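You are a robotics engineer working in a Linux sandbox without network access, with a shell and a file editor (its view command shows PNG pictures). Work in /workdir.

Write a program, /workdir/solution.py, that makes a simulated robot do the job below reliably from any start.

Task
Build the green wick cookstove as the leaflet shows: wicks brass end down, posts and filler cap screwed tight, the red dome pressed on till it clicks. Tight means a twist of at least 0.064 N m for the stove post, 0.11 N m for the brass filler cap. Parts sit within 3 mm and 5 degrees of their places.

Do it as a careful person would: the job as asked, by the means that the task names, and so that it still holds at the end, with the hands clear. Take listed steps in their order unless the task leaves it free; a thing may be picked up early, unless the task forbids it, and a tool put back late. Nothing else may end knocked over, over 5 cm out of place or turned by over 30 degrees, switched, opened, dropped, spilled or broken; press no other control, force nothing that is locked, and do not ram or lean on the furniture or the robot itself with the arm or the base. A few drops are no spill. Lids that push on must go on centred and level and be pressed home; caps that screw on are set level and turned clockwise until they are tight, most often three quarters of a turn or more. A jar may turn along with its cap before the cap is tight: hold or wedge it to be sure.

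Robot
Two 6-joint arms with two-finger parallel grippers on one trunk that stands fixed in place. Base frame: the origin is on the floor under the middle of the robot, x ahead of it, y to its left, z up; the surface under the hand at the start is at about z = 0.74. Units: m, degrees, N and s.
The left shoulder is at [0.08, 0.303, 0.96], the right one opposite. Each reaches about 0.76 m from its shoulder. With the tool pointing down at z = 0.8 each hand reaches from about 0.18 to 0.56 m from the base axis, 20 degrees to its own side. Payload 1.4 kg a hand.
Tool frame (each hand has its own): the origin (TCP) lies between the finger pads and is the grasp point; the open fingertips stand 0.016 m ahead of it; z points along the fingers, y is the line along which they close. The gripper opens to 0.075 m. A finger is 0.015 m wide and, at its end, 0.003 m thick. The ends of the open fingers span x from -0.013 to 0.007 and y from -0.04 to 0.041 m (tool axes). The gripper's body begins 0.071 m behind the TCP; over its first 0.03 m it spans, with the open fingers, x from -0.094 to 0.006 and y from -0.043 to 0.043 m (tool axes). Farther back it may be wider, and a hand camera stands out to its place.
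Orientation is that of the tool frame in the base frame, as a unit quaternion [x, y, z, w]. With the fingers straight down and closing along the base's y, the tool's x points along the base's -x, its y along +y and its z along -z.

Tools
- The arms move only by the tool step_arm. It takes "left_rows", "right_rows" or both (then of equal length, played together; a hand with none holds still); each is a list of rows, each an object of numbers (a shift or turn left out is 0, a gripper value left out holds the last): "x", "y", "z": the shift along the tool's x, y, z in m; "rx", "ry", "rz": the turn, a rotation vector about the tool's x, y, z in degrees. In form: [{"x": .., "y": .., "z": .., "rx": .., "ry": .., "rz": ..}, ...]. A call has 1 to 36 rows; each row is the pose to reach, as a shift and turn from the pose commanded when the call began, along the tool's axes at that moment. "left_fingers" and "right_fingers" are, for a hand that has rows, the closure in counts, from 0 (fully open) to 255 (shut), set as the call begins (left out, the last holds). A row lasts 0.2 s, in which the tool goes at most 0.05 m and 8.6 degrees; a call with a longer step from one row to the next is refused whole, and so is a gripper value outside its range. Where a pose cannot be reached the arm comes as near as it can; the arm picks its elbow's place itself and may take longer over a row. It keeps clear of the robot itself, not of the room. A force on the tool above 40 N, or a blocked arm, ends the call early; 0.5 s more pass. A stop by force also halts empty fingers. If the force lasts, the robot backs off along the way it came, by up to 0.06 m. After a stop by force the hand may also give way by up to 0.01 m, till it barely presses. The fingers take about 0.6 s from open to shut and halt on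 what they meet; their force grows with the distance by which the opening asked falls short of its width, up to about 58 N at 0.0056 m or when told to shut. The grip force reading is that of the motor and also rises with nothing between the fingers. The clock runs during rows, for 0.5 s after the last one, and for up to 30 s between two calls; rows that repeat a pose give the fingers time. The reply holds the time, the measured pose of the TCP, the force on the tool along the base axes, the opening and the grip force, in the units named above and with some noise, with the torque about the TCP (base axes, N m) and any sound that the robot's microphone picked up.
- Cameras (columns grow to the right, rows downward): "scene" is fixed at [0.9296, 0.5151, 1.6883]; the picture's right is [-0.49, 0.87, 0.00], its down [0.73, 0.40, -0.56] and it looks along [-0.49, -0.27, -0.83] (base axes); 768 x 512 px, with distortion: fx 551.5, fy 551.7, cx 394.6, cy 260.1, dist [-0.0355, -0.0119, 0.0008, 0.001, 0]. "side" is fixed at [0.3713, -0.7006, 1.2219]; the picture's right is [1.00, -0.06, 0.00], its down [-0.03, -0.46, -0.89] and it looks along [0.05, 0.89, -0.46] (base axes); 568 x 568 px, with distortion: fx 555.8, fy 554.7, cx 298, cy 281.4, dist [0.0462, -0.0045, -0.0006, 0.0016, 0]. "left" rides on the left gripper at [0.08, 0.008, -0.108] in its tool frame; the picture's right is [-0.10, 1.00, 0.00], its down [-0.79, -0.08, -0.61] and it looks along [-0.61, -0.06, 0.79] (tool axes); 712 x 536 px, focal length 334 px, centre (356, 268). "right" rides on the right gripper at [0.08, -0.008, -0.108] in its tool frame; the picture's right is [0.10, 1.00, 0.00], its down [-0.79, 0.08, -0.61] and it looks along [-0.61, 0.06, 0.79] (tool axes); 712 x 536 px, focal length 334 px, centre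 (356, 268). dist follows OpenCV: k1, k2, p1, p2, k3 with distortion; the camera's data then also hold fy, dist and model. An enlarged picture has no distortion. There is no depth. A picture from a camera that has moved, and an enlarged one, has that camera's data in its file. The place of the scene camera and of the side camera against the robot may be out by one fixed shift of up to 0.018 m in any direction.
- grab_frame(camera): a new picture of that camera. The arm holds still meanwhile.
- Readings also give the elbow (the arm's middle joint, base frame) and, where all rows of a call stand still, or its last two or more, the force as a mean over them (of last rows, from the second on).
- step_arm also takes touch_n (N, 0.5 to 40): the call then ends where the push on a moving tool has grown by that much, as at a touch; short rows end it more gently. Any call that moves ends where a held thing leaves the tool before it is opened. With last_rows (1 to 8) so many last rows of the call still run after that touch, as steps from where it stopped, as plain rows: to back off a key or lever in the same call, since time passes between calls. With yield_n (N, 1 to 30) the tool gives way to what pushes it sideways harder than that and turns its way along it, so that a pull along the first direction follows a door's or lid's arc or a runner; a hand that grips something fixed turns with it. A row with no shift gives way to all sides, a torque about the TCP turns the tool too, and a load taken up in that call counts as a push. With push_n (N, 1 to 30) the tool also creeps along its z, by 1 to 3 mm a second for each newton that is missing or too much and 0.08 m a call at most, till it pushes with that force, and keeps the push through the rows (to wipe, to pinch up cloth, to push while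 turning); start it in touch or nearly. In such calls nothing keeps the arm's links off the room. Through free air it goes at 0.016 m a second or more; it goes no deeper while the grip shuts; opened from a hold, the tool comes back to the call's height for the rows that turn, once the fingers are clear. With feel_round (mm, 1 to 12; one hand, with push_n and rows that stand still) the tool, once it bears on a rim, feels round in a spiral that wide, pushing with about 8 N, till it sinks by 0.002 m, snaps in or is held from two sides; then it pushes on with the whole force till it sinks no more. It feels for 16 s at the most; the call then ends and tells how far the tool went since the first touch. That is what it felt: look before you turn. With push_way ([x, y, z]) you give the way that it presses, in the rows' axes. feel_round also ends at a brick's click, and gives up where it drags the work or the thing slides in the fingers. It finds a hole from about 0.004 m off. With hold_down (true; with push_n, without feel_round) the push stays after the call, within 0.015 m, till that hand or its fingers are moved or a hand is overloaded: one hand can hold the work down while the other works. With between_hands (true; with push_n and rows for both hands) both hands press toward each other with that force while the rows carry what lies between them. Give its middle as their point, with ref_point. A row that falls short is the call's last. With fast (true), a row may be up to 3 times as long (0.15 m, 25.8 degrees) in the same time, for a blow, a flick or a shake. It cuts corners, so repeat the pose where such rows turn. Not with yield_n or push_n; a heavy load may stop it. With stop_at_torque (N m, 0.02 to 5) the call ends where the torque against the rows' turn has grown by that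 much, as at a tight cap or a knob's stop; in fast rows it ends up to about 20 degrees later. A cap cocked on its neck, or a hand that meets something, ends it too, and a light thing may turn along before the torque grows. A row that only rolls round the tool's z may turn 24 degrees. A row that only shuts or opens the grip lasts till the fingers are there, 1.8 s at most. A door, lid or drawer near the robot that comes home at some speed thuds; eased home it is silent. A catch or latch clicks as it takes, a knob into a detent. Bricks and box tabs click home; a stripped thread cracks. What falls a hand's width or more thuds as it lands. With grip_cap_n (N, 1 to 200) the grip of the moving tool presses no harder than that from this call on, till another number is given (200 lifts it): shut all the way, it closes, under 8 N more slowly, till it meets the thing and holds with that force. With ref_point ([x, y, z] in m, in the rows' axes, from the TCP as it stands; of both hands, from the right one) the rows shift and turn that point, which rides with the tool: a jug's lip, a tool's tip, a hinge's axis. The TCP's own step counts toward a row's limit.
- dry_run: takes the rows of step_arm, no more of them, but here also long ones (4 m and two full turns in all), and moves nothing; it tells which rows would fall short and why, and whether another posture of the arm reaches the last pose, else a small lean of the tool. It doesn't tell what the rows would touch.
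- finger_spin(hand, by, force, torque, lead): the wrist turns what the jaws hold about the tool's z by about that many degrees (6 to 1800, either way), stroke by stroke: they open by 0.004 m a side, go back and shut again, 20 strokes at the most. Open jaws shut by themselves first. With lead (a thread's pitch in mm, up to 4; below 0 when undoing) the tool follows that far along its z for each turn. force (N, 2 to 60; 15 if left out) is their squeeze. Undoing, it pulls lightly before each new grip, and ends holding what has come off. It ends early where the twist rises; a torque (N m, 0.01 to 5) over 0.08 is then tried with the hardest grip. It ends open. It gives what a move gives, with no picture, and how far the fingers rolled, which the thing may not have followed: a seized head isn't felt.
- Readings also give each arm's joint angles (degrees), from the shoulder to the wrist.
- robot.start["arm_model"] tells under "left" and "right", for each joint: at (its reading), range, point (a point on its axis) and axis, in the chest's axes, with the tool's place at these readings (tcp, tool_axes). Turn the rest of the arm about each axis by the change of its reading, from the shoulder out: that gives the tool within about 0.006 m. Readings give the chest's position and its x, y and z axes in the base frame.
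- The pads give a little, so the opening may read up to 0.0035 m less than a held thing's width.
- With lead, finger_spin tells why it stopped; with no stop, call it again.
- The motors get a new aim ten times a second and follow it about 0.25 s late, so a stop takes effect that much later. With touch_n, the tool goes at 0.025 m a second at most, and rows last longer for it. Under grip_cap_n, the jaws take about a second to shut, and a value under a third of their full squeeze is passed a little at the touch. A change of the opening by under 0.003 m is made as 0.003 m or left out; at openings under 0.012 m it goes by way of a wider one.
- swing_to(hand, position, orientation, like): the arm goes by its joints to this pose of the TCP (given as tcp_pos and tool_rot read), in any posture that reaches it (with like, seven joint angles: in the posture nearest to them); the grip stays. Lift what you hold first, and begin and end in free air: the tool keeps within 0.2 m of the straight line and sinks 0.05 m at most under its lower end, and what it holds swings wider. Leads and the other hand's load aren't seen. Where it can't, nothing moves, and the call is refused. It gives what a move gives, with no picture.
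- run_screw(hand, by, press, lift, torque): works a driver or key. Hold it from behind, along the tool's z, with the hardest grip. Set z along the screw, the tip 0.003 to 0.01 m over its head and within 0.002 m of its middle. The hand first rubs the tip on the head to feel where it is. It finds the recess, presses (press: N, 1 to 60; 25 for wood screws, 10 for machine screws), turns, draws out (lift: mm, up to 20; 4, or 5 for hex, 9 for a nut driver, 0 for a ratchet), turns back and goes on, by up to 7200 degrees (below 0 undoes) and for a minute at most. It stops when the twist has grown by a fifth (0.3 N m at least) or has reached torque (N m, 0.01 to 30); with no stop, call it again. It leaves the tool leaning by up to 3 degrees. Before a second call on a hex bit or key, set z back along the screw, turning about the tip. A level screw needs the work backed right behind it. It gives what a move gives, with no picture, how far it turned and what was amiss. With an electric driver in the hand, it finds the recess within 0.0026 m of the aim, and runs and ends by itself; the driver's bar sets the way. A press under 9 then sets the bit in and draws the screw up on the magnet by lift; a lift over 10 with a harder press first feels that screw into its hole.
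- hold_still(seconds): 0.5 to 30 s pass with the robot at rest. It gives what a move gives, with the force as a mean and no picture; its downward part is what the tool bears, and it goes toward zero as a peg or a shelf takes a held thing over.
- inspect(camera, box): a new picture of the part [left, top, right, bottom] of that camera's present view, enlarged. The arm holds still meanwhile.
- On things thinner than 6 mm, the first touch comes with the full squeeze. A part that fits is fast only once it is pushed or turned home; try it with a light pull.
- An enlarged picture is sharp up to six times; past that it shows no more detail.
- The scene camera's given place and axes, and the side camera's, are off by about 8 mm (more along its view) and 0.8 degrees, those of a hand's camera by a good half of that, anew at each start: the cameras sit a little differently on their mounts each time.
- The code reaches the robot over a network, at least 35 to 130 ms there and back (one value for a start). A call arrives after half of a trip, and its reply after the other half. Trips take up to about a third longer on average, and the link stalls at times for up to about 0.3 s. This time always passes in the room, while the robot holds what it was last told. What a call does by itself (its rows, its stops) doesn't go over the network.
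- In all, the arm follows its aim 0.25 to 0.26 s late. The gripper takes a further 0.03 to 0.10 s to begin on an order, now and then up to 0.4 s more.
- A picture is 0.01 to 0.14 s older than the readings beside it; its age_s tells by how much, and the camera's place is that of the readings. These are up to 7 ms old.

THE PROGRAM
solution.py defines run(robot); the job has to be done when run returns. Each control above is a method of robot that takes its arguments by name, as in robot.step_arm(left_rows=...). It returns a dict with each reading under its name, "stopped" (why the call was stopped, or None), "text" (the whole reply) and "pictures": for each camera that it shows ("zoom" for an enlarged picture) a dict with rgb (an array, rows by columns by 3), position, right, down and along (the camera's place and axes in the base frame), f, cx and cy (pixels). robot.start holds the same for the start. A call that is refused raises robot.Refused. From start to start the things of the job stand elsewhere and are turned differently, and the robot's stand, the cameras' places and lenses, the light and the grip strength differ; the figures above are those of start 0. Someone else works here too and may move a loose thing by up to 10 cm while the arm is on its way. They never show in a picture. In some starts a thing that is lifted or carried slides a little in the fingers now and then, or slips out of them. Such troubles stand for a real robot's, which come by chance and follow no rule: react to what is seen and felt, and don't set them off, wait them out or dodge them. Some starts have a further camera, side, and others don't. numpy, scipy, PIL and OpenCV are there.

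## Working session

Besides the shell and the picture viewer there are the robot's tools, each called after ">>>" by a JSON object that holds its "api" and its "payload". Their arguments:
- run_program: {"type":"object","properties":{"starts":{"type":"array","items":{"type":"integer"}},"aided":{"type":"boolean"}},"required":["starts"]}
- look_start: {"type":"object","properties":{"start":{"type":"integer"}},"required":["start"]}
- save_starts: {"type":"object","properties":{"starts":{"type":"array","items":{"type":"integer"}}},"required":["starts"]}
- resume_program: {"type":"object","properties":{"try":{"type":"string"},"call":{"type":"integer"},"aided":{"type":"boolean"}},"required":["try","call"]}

Start 0 reads:
clock: 0.0
left_tcp_pos: [0.2989, 0.3432, 1.0334]
left_tool_rot: [0.003, 1.0, 0.004, 0.001]
left_wrist_force: [0.3, -0.3, 0.2]
left_ft_torque: [-0.01, 0.02, -0.01]
left_grip_width: 0.0752
left_grasp_force: 0.0
left_joint angles: [-8.5, 4.0, 0.0, 88.2, 87.7, 90.3, -8.7]
left_elbow: [0.0981, 0.3062, 1.223]
right_tcp_pos: [0.274, -0.0075, 0.9806]
right_tool_rot: [-0.003, 1.0, 0.0, 0.003]
right_wrist_force: [-0.1, -0.2, 0.3]
right_ft_torque: [0.01, -0.02, 0.0]
right_grip_width: 0.0752
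right_grasp_force: 0.0
right_joint angles: [48.7, 26.6, 0.0, 71.4, 81.8, 90.2, 48.4]
right_elbow: [0.151, -0.1962, 1.1961]
chest position: [0.0001, -0.0001, 0.96]
chest axes: [[1.0, 0.0, 0.0], [0.0, 1.0, 0.0], [0.0, 0.0, 1.0]]
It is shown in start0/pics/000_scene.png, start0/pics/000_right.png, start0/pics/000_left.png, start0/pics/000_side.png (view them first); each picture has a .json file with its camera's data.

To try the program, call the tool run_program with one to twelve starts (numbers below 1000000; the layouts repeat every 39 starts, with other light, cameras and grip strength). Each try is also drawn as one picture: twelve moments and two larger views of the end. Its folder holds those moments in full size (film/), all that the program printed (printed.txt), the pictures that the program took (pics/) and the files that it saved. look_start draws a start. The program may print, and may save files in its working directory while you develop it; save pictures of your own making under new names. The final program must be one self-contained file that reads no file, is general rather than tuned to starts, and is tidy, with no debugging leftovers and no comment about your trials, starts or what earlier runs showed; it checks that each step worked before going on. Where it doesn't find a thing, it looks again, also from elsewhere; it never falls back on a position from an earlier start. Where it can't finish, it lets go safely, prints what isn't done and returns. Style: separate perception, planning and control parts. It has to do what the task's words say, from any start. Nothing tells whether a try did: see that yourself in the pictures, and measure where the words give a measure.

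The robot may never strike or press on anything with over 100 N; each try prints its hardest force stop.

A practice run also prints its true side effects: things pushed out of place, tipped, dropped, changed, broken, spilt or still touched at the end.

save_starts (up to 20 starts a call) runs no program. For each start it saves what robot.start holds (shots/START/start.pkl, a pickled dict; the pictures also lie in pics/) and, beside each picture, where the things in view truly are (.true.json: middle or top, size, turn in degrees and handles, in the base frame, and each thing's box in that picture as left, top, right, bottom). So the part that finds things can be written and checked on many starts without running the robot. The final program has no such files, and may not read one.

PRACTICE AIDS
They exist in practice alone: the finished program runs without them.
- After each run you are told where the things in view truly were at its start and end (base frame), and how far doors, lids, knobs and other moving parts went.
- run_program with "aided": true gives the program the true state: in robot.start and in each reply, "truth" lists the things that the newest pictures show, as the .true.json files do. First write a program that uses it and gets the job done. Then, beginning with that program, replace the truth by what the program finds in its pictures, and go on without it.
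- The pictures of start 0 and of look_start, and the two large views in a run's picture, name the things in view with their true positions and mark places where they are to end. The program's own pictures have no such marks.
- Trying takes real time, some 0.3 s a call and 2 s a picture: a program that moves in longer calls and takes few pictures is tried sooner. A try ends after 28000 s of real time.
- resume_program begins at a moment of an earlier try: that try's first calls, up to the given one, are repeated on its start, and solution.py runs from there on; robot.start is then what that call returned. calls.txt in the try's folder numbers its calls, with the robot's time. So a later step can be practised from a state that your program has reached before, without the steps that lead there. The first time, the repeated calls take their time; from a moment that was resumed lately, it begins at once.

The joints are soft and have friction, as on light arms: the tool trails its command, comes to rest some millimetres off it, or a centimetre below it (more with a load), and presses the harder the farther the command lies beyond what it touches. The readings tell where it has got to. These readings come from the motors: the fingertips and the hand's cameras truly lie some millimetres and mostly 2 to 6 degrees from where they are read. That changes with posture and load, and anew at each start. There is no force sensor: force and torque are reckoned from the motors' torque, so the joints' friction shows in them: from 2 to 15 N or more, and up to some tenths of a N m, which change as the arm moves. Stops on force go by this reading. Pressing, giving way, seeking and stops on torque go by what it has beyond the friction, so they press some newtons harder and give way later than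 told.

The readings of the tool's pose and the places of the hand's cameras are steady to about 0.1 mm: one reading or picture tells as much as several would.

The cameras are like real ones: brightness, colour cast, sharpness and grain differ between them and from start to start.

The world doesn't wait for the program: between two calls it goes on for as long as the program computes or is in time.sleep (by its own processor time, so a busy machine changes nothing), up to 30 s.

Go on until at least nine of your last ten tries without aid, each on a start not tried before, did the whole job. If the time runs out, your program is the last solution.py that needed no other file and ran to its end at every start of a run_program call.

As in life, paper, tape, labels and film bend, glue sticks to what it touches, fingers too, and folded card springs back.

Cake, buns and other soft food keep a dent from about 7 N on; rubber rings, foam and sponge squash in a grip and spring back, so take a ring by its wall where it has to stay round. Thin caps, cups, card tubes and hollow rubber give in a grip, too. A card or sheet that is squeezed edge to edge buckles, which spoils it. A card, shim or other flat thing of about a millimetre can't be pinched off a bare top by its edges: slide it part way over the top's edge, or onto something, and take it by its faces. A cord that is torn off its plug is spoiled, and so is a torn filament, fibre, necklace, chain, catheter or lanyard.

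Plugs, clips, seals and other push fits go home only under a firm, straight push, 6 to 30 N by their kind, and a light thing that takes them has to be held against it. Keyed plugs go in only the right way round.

```bash
cd /workdir; ls -laR . | head -50; for f in start0/pics/*.json; do echo $f; cat $f; echo; done; nproc; python3 --version
```

```text
.:
total 16
drwxr-xr-x  4 agent agent 4096 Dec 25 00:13 .
drwxr-xr-x 22 root  root  4096 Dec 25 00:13 ..
drwxr-xr-x  2 agent agent 4096 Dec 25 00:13 pics
drwxr-xr-x  3 agent agent 4096 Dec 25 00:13 start0

./pics:
total 8
drwxr-xr-x 2 agent agent 4096 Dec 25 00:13 .
drwxr-xr-x 4 agent agent 4096 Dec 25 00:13 ..

./start0:
total 12
drwxr-xr-x 3 agent agent 4096 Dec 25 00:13 .
drwxr-xr-x 4 agent agent 4096 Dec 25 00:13 ..
drwxr-xr-x 2 agent agent 4096 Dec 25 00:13 pics

./start0/pics:
total 1948
drwxr-xr-x 2 agent agent   4096 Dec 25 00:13 .
drwxr-xr-x 3 agent agent   4096 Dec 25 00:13 ..
-rw-r--r-- 1 agent agent    198 Jan  1  1970 000_left.json
-rw-r--r-- 1 agent agent 509254 Jan  1  1970 000_left.png
-rw-r--r-- 1 agent agent    200 Jan  1  1970 000_right.json
-rw-r--r-- 1 agent agent 496267 Jan  1  1970 000_right.png
-rw-r--r-- 1 agent agent    276 Jan  1  1970 000_scene.json
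-rw-r--r-- 1 agent agent 534156 Jan  1  1970 000_scene.png
-rw-r--r-- 1 agent agent    275 Jan  1  1970 000_side.json
-rw-r--r-- 1 agent agent 421462 Jan  1  1970 000_side.png
start0/pics/000_left.json
{"position": [0.2189, 0.3506, 1.141], "right": [0.1014, 0.9948, 0.0061], "down": [0.7857, -0.0839, 0.6129], "along": [0.6102, -0.0574, -0.7901], "f": 333.9, "cx": 356.0, "cy": 268.0, "age_s": 0.023}
start0/pics/000_right.json
{"position": [0.1937, -0.0161, 1.0882], "right": [-0.1026, 0.9948, -0.0001], "down": [0.7829, 0.0808, 0.6169], "along": [0.6136, 0.0631, -0.7871], "f": 333.9, "cx": 356.0, "cy": 268.0, "age_s": 0.017}
start0/pics/000_scene.json
{"position": [0.9296, 0.5151, 1.6883], "right": [-0.4862, 0.8738, 0.0], "down": [0.7254, 0.4036, -0.5575], "along": [-0.4872, -0.2711, -0.8302], "f": 551.5, "cx": 394.6, "cy": 260.1, "fy": 551.7, "dist": [-0.0355, -0.0119, 0.0008, 0.001, 0], "model": "radial", "age_s": 0.032}
start0/pics/000_side.json
{"position": [0.3713, -0.7006, 1.2219], "right": [0.9983, -0.058, 0.0], "down": [-0.0265, -0.4563, -0.8894], "along": [0.0516, 0.888, -0.457], "f": 555.8, "cx": 298.0, "cy": 281.4, "fy": 554.7, "dist": [0.0462, -0.0045, -0.0006, 0.0016, 0], "model": "radial", "age_s": 0.044}
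2
Python 3.13.15
```

View /workdir/start0/pics/000_scene.png

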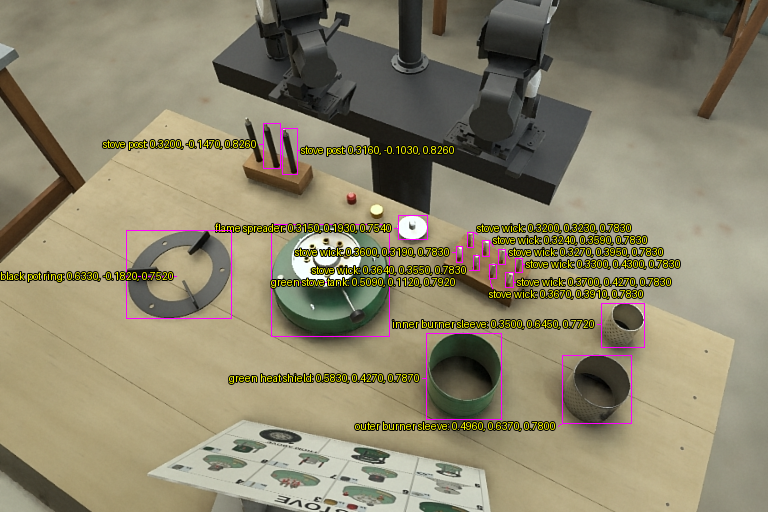

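View /workdir/start0/pics/000_right.png

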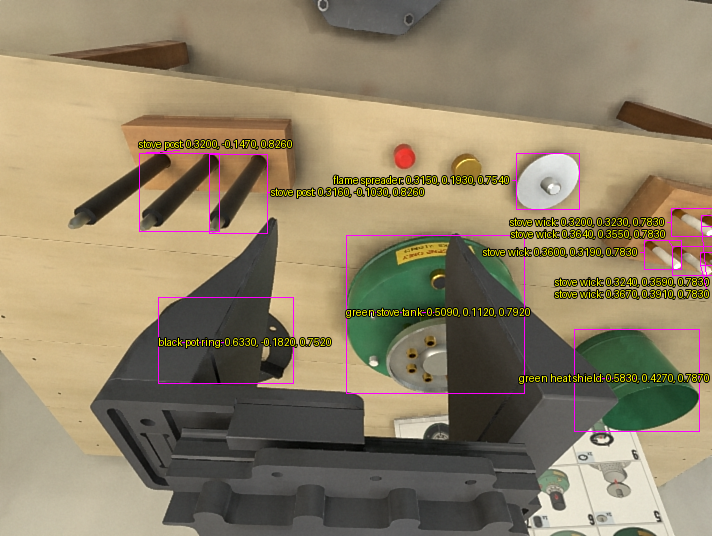

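View /workdir/start0/pics/000_left.png

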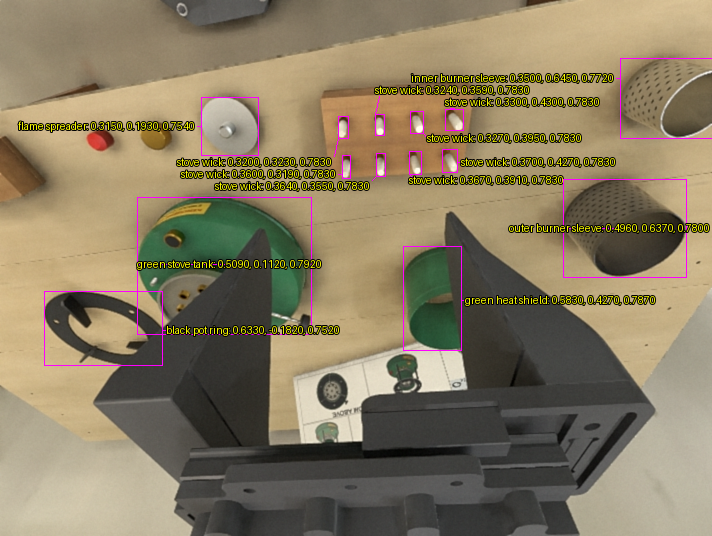

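View /workdir/start0/pics/000_side.png

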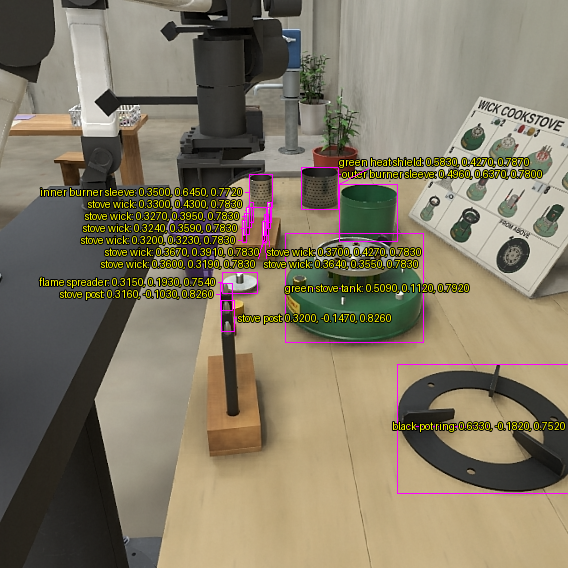

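>>> {"api": "save_starts", "payload": {"starts": [0,1,2,3,4,5,6,7,8,9,10,11,12,13,14,15,16,17,18,19]}}

```text
shots/0: start.pkl, pics/000_scene.true.json, pics/000_right.true.json, pics/000_left.true.json, pics/000_side.true.json
shots/1: start.pkl, pics/000_scene.true.json, pics/000_right.true.json, pics/000_left.true.json, pics/000_side.true.json
shots/2: start.pkl, pics/000_scene.true.json, pics/000_right.true.json, pics/000_left.true.json, pics/000_side.true.json
shots/3: start.pkl, pics/000_scene.true.json, pics/000_right.true.json, pics/000_left.true.json, pics/000_side.true.json
shots/4: start.pkl, pics/000_scene.true.json, pics/000_right.true.json, pics/000_left.true.json, pics/000_side.true.json
shots/5: start.pkl, pics/000_scene.true.json, pics/000_right.true.json, pics/000_left.true.json, pics/000_side.true.json
shots/6: start.pkl, pics/000_scene.true.json, pics/000_right.true.json, pics/000_left.true.json, pics/000_side.true.json
shots/7: start.pkl, pics/000_scene.true.json, pics/000_right.true.json, pics/000_left.true.json, pics/000_side.true.json
shots/8: start.pkl, pics/000_scene.true.json, pics/000_right.true.json, pics/000_left.true.json, pics/000_side.true.json
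shots/9: start.pkl, pics/000_scene.true.json, pics/000_right.true.json, pics/000_left.true.json, pics/000_side.true.json
shots/10: start.pkl, pics/000_scene.true.json, pics/000_right.true.json, pics/000_left.true.json, pics/000_side.true.json
shots/11: start.pkl, pics/000_scene.true.json, pics/000_right.true.json, pics/000_left.true.json, pics/000_side.true.json
shots/12: start.pkl, pics/000_scene.true.json, pics/000_right.true.json, pics/000_left.true.json, pics/000_side.true.json
shots/13: start.pkl, pics/000_scene.true.json, pics/000_right.true.json, pics/000_left.true.json, pics/000_side.true.json
shots/14: start.pkl, pics/000_scene.true.json, pics/000_right.true.json, pics/000_left.true.json, pics/000_side.true.json
shots/15: start.pkl, pics/000_scene.true.json, pics/000_right.true.json, pics/000_left.true.json, pics/000_side.true.json
shots/16: start.pkl, pics/000_scene.true.json, pics/000_right.true.json, pics/000_left.true.json, pics/000_side.true.json
shots/17: start.pkl, pics/000_scene.true.json, pics/000_right.true.json, pics/000_left.true.json, pics/000_side.true.json
shots/18: start.pkl, pics/000_scene.true.json, pics/000_right.true.json, pics/000_left.true.json, pics/000_side.true.json
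shots/19: start.pkl, pics/000_scene.true.json, pics/000_right.true.json, pics/000_left.true.json, pics/000_side.true.json
```

>>> {"api": "save_starts", "payload": {"starts": [20,21,22,23,24,25,26,27,28,29,30,31,32,33,34,35,36,37,38]}}

```text
shots/20: start.pkl, pics/000_scene.true.json, pics/000_right.true.json, pics/000_left.true.json, pics/000_side.true.json
shots/21: start.pkl, pics/000_scene.true.json, pics/000_right.true.json, pics/000_left.true.json, pics/000_side.true.json
shots/22: start.pkl, pics/000_scene.true.json, pics/000_right.true.json, pics/000_left.true.json, pics/000_side.true.json
shots/23: start.pkl, pics/000_scene.true.json, pics/000_right.true.json, pics/000_left.true.json, pics/000_side.true.json
shots/24: start.pkl, pics/000_scene.true.json, pics/000_right.true.json, pics/000_left.true.json, pics/000_side.true.json
shots/25: start.pkl, pics/000_scene.true.json, pics/000_right.true.json, pics/000_left.true.json, pics/000_side.true.json
shots/26: start.pkl, pics/000_scene.true.json, pics/000_right.true.json, pics/000_left.true.json, pics/000_side.true.json
shots/27: start.pkl, pics/000_scene.true.json, pics/000_right.true.json, pics/000_left.true.json, pics/000_side.true.json
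shots/28: start.pkl, pics/000_scene.true.json, pics/000_right.true.json, pics/000_left.true.json, pics/000_side.true.json
shots/29: start.pkl, pics/000_scene.true.json, pics/000_right.true.json, pics/000_left.true.json, pics/000_side.true.json
shots/30: start.pkl, pics/000_scene.true.json, pics/000_right.true.json, pics/000_left.true.json, pics/000_side.true.json
shots/31: start.pkl, pics/000_scene.true.json, pics/000_right.true.json, pics/000_left.true.json, pics/000_side.true.json
shots/32: start.pkl, pics/000_scene.true.json, pics/000_right.true.json, pics/000_left.true.json, pics/000_side.true.json
shots/33: start.pkl, pics/000_scene.true.json, pics/000_right.true.json, pics/000_left.true.json, pics/000_side.true.json
shots/34: start.pkl, pics/000_scene.true.json, pics/000_right.true.json, pics/000_left.true.json, pics/000_side.true.json
shots/35: start.pkl, pics/000_scene.true.json, pics/000_right.true.json, pics/000_left.true.json, pics/000_side.true.json
shots/36: start.pkl, pics/000_scene.true.json, pics/000_right.true.json, pics/000_left.true.json, pics/000_side.true.json
shots/37: start.pkl, pics/000_scene.true.json, pics/000_right.true.json, pics/000_left.true.json, pics/000_side.true.json
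shots/38: start.pkl, pics/000_scene.true.json, pics/000_right.true.json, pics/000_left.true.json, pics/000_side.true.json
```

```bash
cd /workdir; ls shots/0 shots/0/pics; for c in scene right left side; do cat shots/0/pics/000_$c.true.json; echo; done; python3 -c "
import pickle
s=pickle.load(open('shots/0/start.pkl','rb'))
for k,v in s.items():
    if k!='pictures': print(k,':',v)
print({k:list(v.keys()) for k,v in s['pictures'].items()})
"; pip list 2>/dev/null
```

```text
shots/0:
pics
start.pkl

shots/0/pics:
000_left.json
000_left.png
000_left.true.json
000_right.json
000_right.png
000_right.true.json
000_scene.json
000_scene.png
000_scene.true.json
000_side.json
000_side.png
000_side.true.json
{"time_s": 0.0, "things": [{"name": "green stove tank", "centre": [0.509, 0.112, 0.792], "size": [0.228, 0.228, 0.104], "yaw": -79.0, "tilt": 0, "foot_top_z": [0.74, 0.844], "box": [271, 224, 389, 336]}, {"name": "stove wick", "centre": [0.33, 0.43, 0.783], "size": [0.008, 0.008, 0.07], "yaw": -95.0, "tilt": 0, "foot_top_z": [0.748, 0.818], "box": [515, 258, 522, 272]}, {"name": "stove wick", "centre": [0.327, 0.395, 0.783], "size": [0.008, 0.008, 0.07], "yaw": -95.0, "tilt": 0, "foot_top_z": [0.748, 0.818], "box": [498, 249, 505, 264]}, {"name": "stove wick", "centre": [0.324, 0.359, 0.783], "size": [0.008, 0.008, 0.07], "yaw": -95.0, "tilt": 0, "foot_top_z": [0.748, 0.818], "box": [482, 240, 489, 256]}, {"name": "stove wick", "centre": [0.32, 0.323, 0.783], "size": [0.008, 0.008, 0.07], "yaw": -95.0, "tilt": 0, "foot_top_z": [0.748, 0.818], "box": [467, 232, 473, 247]}, {"name": "stove wick", "centre": [0.37, 0.427, 0.783], "size": [0.008, 0.008, 0.07], "yaw": -95.0, "tilt": 0, "foot_top_z": [0.748, 0.818], "box": [505, 272, 513, 287]}, {"name": "stove wick", "centre": [0.367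, 0.391, 0.783], "size": [0.008, 0.008, 0.07], "yaw": -95.0, "tilt": 0, "foot_top_z": [0.748, 0.818], "box": [489, 264, 496, 278]}, {"name": "stove wick", "centre": [0.364, 0.355, 0.783], "size": [0.008, 0.008, 0.07], "yaw": -95.0, "tilt": 0, "foot_top_z": [0.748, 0.818], "box": [473, 255, 479, 270]}, {"name": "stove wick", "centre": [0.36, 0.319, 0.783], "size": [0.008, 0.008, 0.07], "yaw": -95.0, "tilt": 0, "foot_top_z": [0.748, 0.818], "box": [456, 246, 462, 262]}, {"name": "inner burner sleeve", "centre": [0.35, 0.645, 0.772], "size": [0.058, 0.058, 0.065], "yaw": -65.0, "tilt": 0, "foot_top_z": [0.74, 0.805], "box": [601, 303, 644, 347]}, {"name": "outer burner sleeve", "centre": [0.496, 0.637, 0.78], "size": [0.093, 0.093, 0.08], "yaw": 54.0, "tilt": 0, "foot_top_z": [0.74, 0.82], "box": [562, 355, 631, 423]}, {"name": "green heat shield", "centre": [0.583, 0.427, 0.787], "size": [0.12, 0.12, 0.095], "yaw": -147.0, "tilt": 0, "foot_top_z": [0.74, 0.835], "box": [426, 333, 501, 419]}, {"name": "flame spreader", "centre": [0.315, 0.193, 0.754], "size": [0.062, 0.062, 0.028], "yaw": -15.0, "tilt": 0, "foot_top_z": [0.74, 0.768], "box": [398, 215, 427, 239]}, {"name": "black pot ring", "centre": [0.633, -0.182, 0.752], "size": [0.21, 0.208, 0.025], "yaw": -89.0, "tilt": 0, "foot_top_z": [0.74, 0.765], "box": [126, 230, 231, 318]}, {"name": "stove post", "centre": [0.316, -0.103, 0.826], "size": [0.014, 0.014, 0.156], "yaw": -85.0, "tilt": 0, "foot_top_z": [0.748, 0.904], "box": [282, 128, 297, 174]}, {"name": "stove post", "centre": [0.32, -0.147, 0.826], "size": [0.014, 0.014, 0.156], "yaw": -85.0, "tilt": 0, "foot_top_z": [0.748, 0.904], "box": [263, 123, 280, 168]}]}
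{"time_s": 0.0, "things": [{"name": "green stove tank", "centre": [0.509, 0.112, 0.792], "size": [0.228, 0.228, 0.104], "yaw": -79.0, "tilt": 0, "foot_top_z": [0.74, 0.844], "box": [346, 235, 524, 393]}, {"name": "stove wick", "centre": [0.33, 0.43, 0.783], "size": [0.008, 0.008, 0.07], "yaw": -95.0, "tilt": 0, "foot_top_z": [0.748, 0.818]}, {"name": "stove wick", "centre": [0.327, 0.395, 0.783], "size": [0.008, 0.008, 0.07], "yaw": -95.0, "tilt": 0, "foot_top_z": [0.748, 0.818]}, {"name": "stove wick", "centre": [0.324, 0.359, 0.783], "size": [0.008, 0.008, 0.07], "yaw": -95.0, "tilt": 0, "foot_top_z": [0.748, 0.818], "box": [701, 215, 712, 226]}, {"name": "stove wick", "centre": [0.32, 0.323, 0.783], "size": [0.008, 0.008, 0.07], "yaw": -95.0, "tilt": 0, "foot_top_z": [0.748, 0.818], "box": [671, 208, 712, 236]}, {"name": "stove wick", "centre": [0.37, 0.427, 0.783], "size": [0.008, 0.008, 0.07], "yaw": -95.0, "tilt": 0, "foot_top_z": [0.748, 0.818]}, {"name": "stove wick", "centre": [0.367, 0.391, 0.783], "size": [0.008, 0.008, 0.07], "yaw": -95.0, "tilt": 0, "foot_top_z": [0.748, 0.818], "box": [700, 252, 712, 265]}, {"name": "stove wick", "centre": [0.364, 0.355, 0.783], "size": [0.008, 0.008, 0.07], "yaw": -95.0, "tilt": 0, "foot_top_z": [0.748, 0.818], "box": [672, 246, 712, 275]}, {"name": "stove wick", "centre": [0.36, 0.319, 0.783], "size": [0.008, 0.008, 0.07], "yaw": -95.0, "tilt": 0, "foot_top_z": [0.748, 0.818], "box": [644, 240, 681, 269]}, {"name": "inner burner sleeve", "centre": [0.35, 0.645, 0.772], "size": [0.058, 0.058, 0.065], "yaw": -65.0, "tilt": 0, "foot_top_z": [0.74, 0.805]}, {"name": "outer burner sleeve", "centre": [0.496, 0.637, 0.78], "size": [0.093, 0.093, 0.08], "yaw": 54.0, "tilt": 0, "foot_top_z": [0.74, 0.82]}, {"name": "green heat shield",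 "centre": [0.583, 0.427, 0.787], "size": [0.12, 0.12, 0.095], "yaw": -147.0, "tilt": 0, "foot_top_z": [0.74, 0.835], "box": [574, 329, 699, 431]}, {"name": "flame spreader", "centre": [0.315, 0.193, 0.754], "size": [0.062, 0.062, 0.028], "yaw": -15.0, "tilt": 0, "foot_top_z": [0.74, 0.768], "box": [516, 153, 579, 209]}, {"name": "black pot ring", "centre": [0.633, -0.182, 0.752], "size": [0.21, 0.208, 0.025], "yaw": -89.0, "tilt": 0, "foot_top_z": [0.74, 0.765], "box": [158, 297, 293, 383]}, {"name": "stove post", "centre": [0.316, -0.103, 0.826], "size": [0.014, 0.014, 0.156], "yaw": -85.0, "tilt": 0, "foot_top_z": [0.748, 0.904], "box": [209, 154, 267, 233]}, {"name": "stove post", "centre": [0.32, -0.147, 0.826], "size": [0.014, 0.014, 0.156], "yaw": -85.0, "tilt": 0, "foot_top_z": [0.748, 0.904], "box": [139, 153, 219, 231]}]}
{"time_s": 0.0, "things": [{"name": "green stove tank", "centre": [0.509, 0.112, 0.792], "size": [0.228, 0.228, 0.104], "yaw": -79.0, "tilt": 0, "foot_top_z": [0.74, 0.844], "box": [137, 197, 311, 334]}, {"name": "stove wick", "centre": [0.33, 0.43, 0.783], "size": [0.008, 0.008, 0.07], "yaw": -95.0, "tilt": 0, "foot_top_z": [0.748, 0.818], "box": [445, 109, 463, 130]}, {"name": "stove wick", "centre": [0.327, 0.395, 0.783], "size": [0.008, 0.008, 0.07], "yaw": -95.0, "tilt": 0, "foot_top_z": [0.748, 0.818], "box": [410, 111, 423, 133]}, {"name": "stove wick", "centre": [0.324, 0.359, 0.783], "size": [0.008, 0.008, 0.07], "yaw": -95.0, "tilt": 0, "foot_top_z": [0.748, 0.818], "box": [375, 114, 384, 135]}, {"name": "stove wick", "centre": [0.32, 0.323, 0.783], "size": [0.008, 0.008, 0.07], "yaw": -95.0, "tilt": 0, "foot_top_z": [0.748, 0.818], "box": [338, 116, 348, 138]}, {"name": "stove wick", "centre": [0.37, 0.427, 0.783], "size": [0.008, 0.008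, 0.07], "yaw": -95.0, "tilt": 0, "foot_top_z": [0.748, 0.818], "box": [442, 149, 457, 172]}, {"name": "stove wick", "centre": [0.367, 0.391, 0.783], "size": [0.008, 0.008, 0.07], "yaw": -95.0, "tilt": 0, "foot_top_z": [0.748, 0.818], "box": [409, 151, 421, 174]}, {"name": "stove wick", "centre": [0.364, 0.355, 0.783], "size": [0.008, 0.008, 0.07], "yaw": -95.0, "tilt": 0, "foot_top_z": [0.748, 0.818], "box": [376, 153, 385, 176]}, {"name": "stove wick", "centre": [0.36, 0.319, 0.783], "size": [0.008, 0.008, 0.07], "yaw": -95.0, "tilt": 0, "foot_top_z": [0.748, 0.818], "box": [342, 155, 350, 178]}, {"name": "inner burner sleeve", "centre": [0.35, 0.645, 0.772], "size": [0.058, 0.058, 0.065], "yaw": -65.0, "tilt": 0, "foot_top_z": [0.74, 0.805], "box": [620, 58, 712, 138]}, {"name": "outer burner sleeve", "centre": [0.496, 0.637, 0.78], "size": [0.093, 0.093, 0.08], "yaw": 54.0, "tilt": 0, "foot_top_z": [0.74, 0.82], "box": [563, 179, 686, 277]}, {"name": "green heat shield", "centre": [0.583, 0.427, 0.787], "size": [0.12, 0.12, 0.095], "yaw": -147.0, "tilt": 0, "foot_top_z": [0.74, 0.835], "box": [403, 246, 461, 350]}, {"name": "flame spreader", "centre": [0.315, 0.193, 0.754], "size": [0.062, 0.062, 0.028], "yaw": -15.0, "tilt": 0, "foot_top_z": [0.74, 0.768], "box": [201, 97, 258, 155]}, {"name": "black pot ring", "centre": [0.633, -0.182, 0.752], "size": [0.21, 0.208, 0.025], "yaw": -89.0, "tilt": 0, "foot_top_z": [0.74, 0.765], "box": [44, 291, 162, 365]}, {"name": "stove post", "centre": [0.316, -0.103, 0.826], "size": [0.014, 0.014, 0.156], "yaw": -85.0, "tilt": 0, "foot_top_z": [0.748, 0.904]}, {"name": "stove post", "centre": [0.32, -0.147, 0.826], "size": [0.014, 0.014, 0.156], "yaw": -85.0, "tilt": 0, "foot_top_z": [0.748, 0.904]}]}
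{"time_s": 0.0, "things": [{"name": "green stove tank", "centre": [0.509, 0.112, 0.792], "size": [0.228, 0.228, 0.104], "yaw": -79.0, "tilt": 0, "foot_top_z": [0.74, 0.844], "box": [285, 233, 423, 342]}, {"name": "stove wick", "centre": [0.33, 0.43, 0.783], "size": [0.008, 0.008, 0.07], "yaw": -95.0, "tilt": 0, "foot_top_z": [0.748, 0.818], "box": [249, 202, 253, 222]}, {"name": "stove wick", "centre": [0.327, 0.395, 0.783], "size": [0.008, 0.008, 0.07], "yaw": -95.0, "tilt": 0, "foot_top_z": [0.748, 0.818], "box": [246, 207, 251, 227]}, {"name": "stove wick", "centre": [0.324, 0.359, 0.783], "size": [0.008, 0.008, 0.07], "yaw": -95.0, "tilt": 0, "foot_top_z": [0.748, 0.818], "box": [244, 213, 249, 234]}, {"name": "stove wick", "centre": [0.32, 0.323, 0.783], "size": [0.008, 0.008, 0.07], "yaw": -95.0, "tilt": 0, "foot_top_z": [0.748, 0.818], "box": [242, 220, 246, 242]}, {"name": "stove wick", "centre": [0.37, 0.427, 0.783], "size": [0.008, 0.008, 0.07], "yaw": -95.0, "tilt": 0, "foot_top_z": [0.748, 0.818], "box": [267, 202, 271, 222]}, {"name": "stove wick", "centre": [0.367, 0.391, 0.783], "size": [0.008, 0.008, 0.07], "yaw": -95.0, "tilt": 0, "foot_top_z": [0.748, 0.818], "box": [266, 207, 270, 228]}, {"name": "stove wick", "centre": [0.364, 0.355, 0.783], "size": [0.008, 0.008, 0.07], "yaw": -95.0, "tilt": 0, "foot_top_z": [0.748, 0.818], "box": [264, 214, 268, 235]}, {"name": "stove wick", "centre": [0.36, 0.319, 0.783], "size": [0.008, 0.008, 0.07], "yaw": -95.0, "tilt": 0, "foot_top_z": [0.748, 0.818], "box": [262, 221, 266, 242]}, {"name": "inner burner sleeve", "centre": [0.35, 0.645, 0.772], "size": [0.058, 0.058, 0.065], "yaw": -65.0, "tilt": 0, "foot_top_z": [0.74, 0.805], "box": [249, 174, 272, 207]}, {"name": "outer burner sleeve", "centre": [0.496, 0.637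, 0.78], "size": [0.093, 0.093, 0.08], "yaw": 54.0, "tilt": 0, "foot_top_z": [0.74, 0.82], "box": [301, 167, 338, 209]}, {"name": "green heat shield", "centre": [0.583, 0.427, 0.787], "size": [0.12, 0.12, 0.095], "yaw": -147.0, "tilt": 0, "foot_top_z": [0.74, 0.835], "box": [339, 184, 397, 241]}, {"name": "flame spreader", "centre": [0.315, 0.193, 0.754], "size": [0.062, 0.062, 0.028], "yaw": -15.0, "tilt": 0, "foot_top_z": [0.74, 0.768], "box": [222, 272, 257, 293]}, {"name": "black pot ring", "centre": [0.633, -0.182, 0.752], "size": [0.21, 0.208, 0.025], "yaw": -89.0, "tilt": 0, "foot_top_z": [0.74, 0.765], "box": [397, 364, 579, 493]}, {"name": "stove post", "centre": [0.316, -0.103, 0.826], "size": [0.014, 0.014, 0.156], "yaw": -85.0, "tilt": 0, "foot_top_z": [0.748, 0.904], "box": [220, 283, 232, 310]}, {"name": "stove post", "centre": [0.32, -0.147, 0.826], "size": [0.014, 0.014, 0.156], "yaw": -85.0, "tilt": 0, "foot_top_z": [0.748, 0.904], "box": [221, 300, 234, 331]}]}
stopped : None
text : clock: 0.0
left_tcp_pos: [0.2989, 0.3432, 1.0334]
left_tool_rot: [0.003, 1.0, 0.004, 0.001]
left_wrist_force: [0.3, -0.3, 0.2]
left_ft_torque: [-0.01, 0.02, -0.01]
left_grip_width: 0.0752
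left_grasp_force: 0.0
left_joint angles: [-8.5, 4.0, 0.0, 88.2, 87.7, 90.3, -8.7]
left_elbow: [0.0981, 0.3062, 1.223]
right_tcp_pos: [0.274, -0.0075, 0.9806]
right_tool_rot: [-0.003, 1.0, 0.0, 0.003]
right_wrist_force: [-0.1, -0.2, 0.3]
right_ft_torque: [0.01, -0.02, 0.0]
right_grip_width: 0.0752
right_grasp_force: 0.0
right_joint angles: [48.7, 26.6, 0.0, 71.4, 81.8, 90.2, 48.4]
right_elbow: [0.151, -0.1962, 1.1961]
chest position: [0.0001, -0.0001, 0.96]
chest axes: [[1.0, 0.0, 0.0], [0.0, 1.0, 0.0], [0.0, 0.0, 1.0]]
clock : 0.0
left_tcp_pos : [0.2989, 0.3432, 1.0334]
left_tool_rot : [0.003, 1.0, 0.004, 0.001]
left_wrist_force : [0.3, -0.3, 0.2]
left_ft_torque : [-0.01, 0.02, -0.01]
left_grip_width : 0.0752
left_grasp_force : 0.0
left_joint angles : [-8.5, 4.0, 0.0, 88.2, 87.7, 90.3, -8.7]
left_elbow : [0.0981, 0.3062, 1.223]
right_tcp_pos : [0.274, -0.0075, 0.9806]
right_tool_rot : [-0.003, 1.0, 0.0, 0.003]
right_wrist_force : [-0.1, -0.2, 0.3]
right_ft_torque : [0.01, -0.02, 0.0]
right_grip_width : 0.0752
right_grasp_force : 0.0
right_joint angles : [48.7, 26.6, 0.0, 71.4, 81.8, 90.2, 48.4]
right_elbow : [0.151, -0.1962, 1.1961]
chest position : [0.0001, -0.0001, 0.96]
chest axes : [[1.0, 0.0, 0.0], [0.0, 1.0, 0.0], [0.0, 0.0, 1.0]]
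arm_model : {'left': {'at': [-8.48, 4.02, 0.0, 88.21, 87.67, 90.34, -8.74], 'range': [[-148.0, 173.0], [-88.0, 118.0], [0.0, 0.0], [2.0, 175.0], [-88.0, 88.0], [2.0, 178.0], [-118.0, 118.0]], 'point': [[0.06, 0.3, -0.0409], [0.0798, 0.3029, 0.0], [0.0798, 0.3029, 0.0], [0.0981, 0.3057, 0.2634], [0.3425, 0.3421, 0.3138], [0.3817, 0.348, 0.2399], [0.3427, 0.3424, 0.2045]], 'axis': [[0.0, 0.0, -1.0], [-0.1475, 0.9891, 0.0], [0.0, 0.0, 0.0], [-0.1475, 0.9891, 0.0], [-0.1475, 0.9891, 0.0], [0.9891, 0.1475, 0.0019], [-0.001, -0.0061, 1.0]], 'slides': [False, False, False, False, False, False, False], 'tcp': [0.2988, 0.3434, 0.0735], 'tool_axes': [[-1.0, 0.0044, -0.0009], [0.0044, 1.0, 0.0061], [0.001, 0.0061, -1.0]]}, 'right': {'at': [48.69, 26.62, 0.0, 71.4, 81.76, 90.21, 48.42], 'range': [[-148.0, 173.0], [-88.0, 118.0], [0.0, 0.0], [2.0, 175.0], [-88.0, 88.0], [2.0, 178.0], [-118.0, 118.0]], 'point': [[0.06, -0.3, -0.0409], [0.0732, -0.285, 0.0], [0.0732, -0.285, 0.0], [0.1513, -0.1961, 0.236], [0.317, -0.0076, 0.2612], [0.3432, 0.0223, 0.1874], [0.3174, -0.0074, 0.1519]], 'axis': [[0.0, 0.0, 1.0], [-0.7512, 0.6601, 0.0], [0.0, 0.0, 0.0], [-0.7512, 0.6601, 0.0], [-0.7512, 0.6601, 0.0], [-0.6601, -0.7511, -0.0039], [0.0054, 0.0004, -1.0]], 'slides': [False, False, False, False, False, False, False], 'tcp': [0.2741, -0.0075, 0.0207], 'tool_axes': [[-1.0, -0.0047, -0.0054], [-0.0047, 1.0, 0.0004], [0.0054, 0.0004, -1.0]]}}
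{'scene': ['position', 'right', 'down', 'along', 'f', 'cx', 'cy', 'fy', 'dist', 'model', 'age_s', 'rgb'], 'right': ['position', 'right', 'down', 'along', 'f', 'cx', 'cy', 'age_s', 'rgb'], 'left': ['position', 'right', 'down', 'along', 'f', 'cx', 'cy', 'age_s', 'rgb'], 'side': ['position', 'right', 'down', 'along', 'f', 'cx', 'cy', 'fy', 'dist', 'model', 'age_s', 'rgb']}
```

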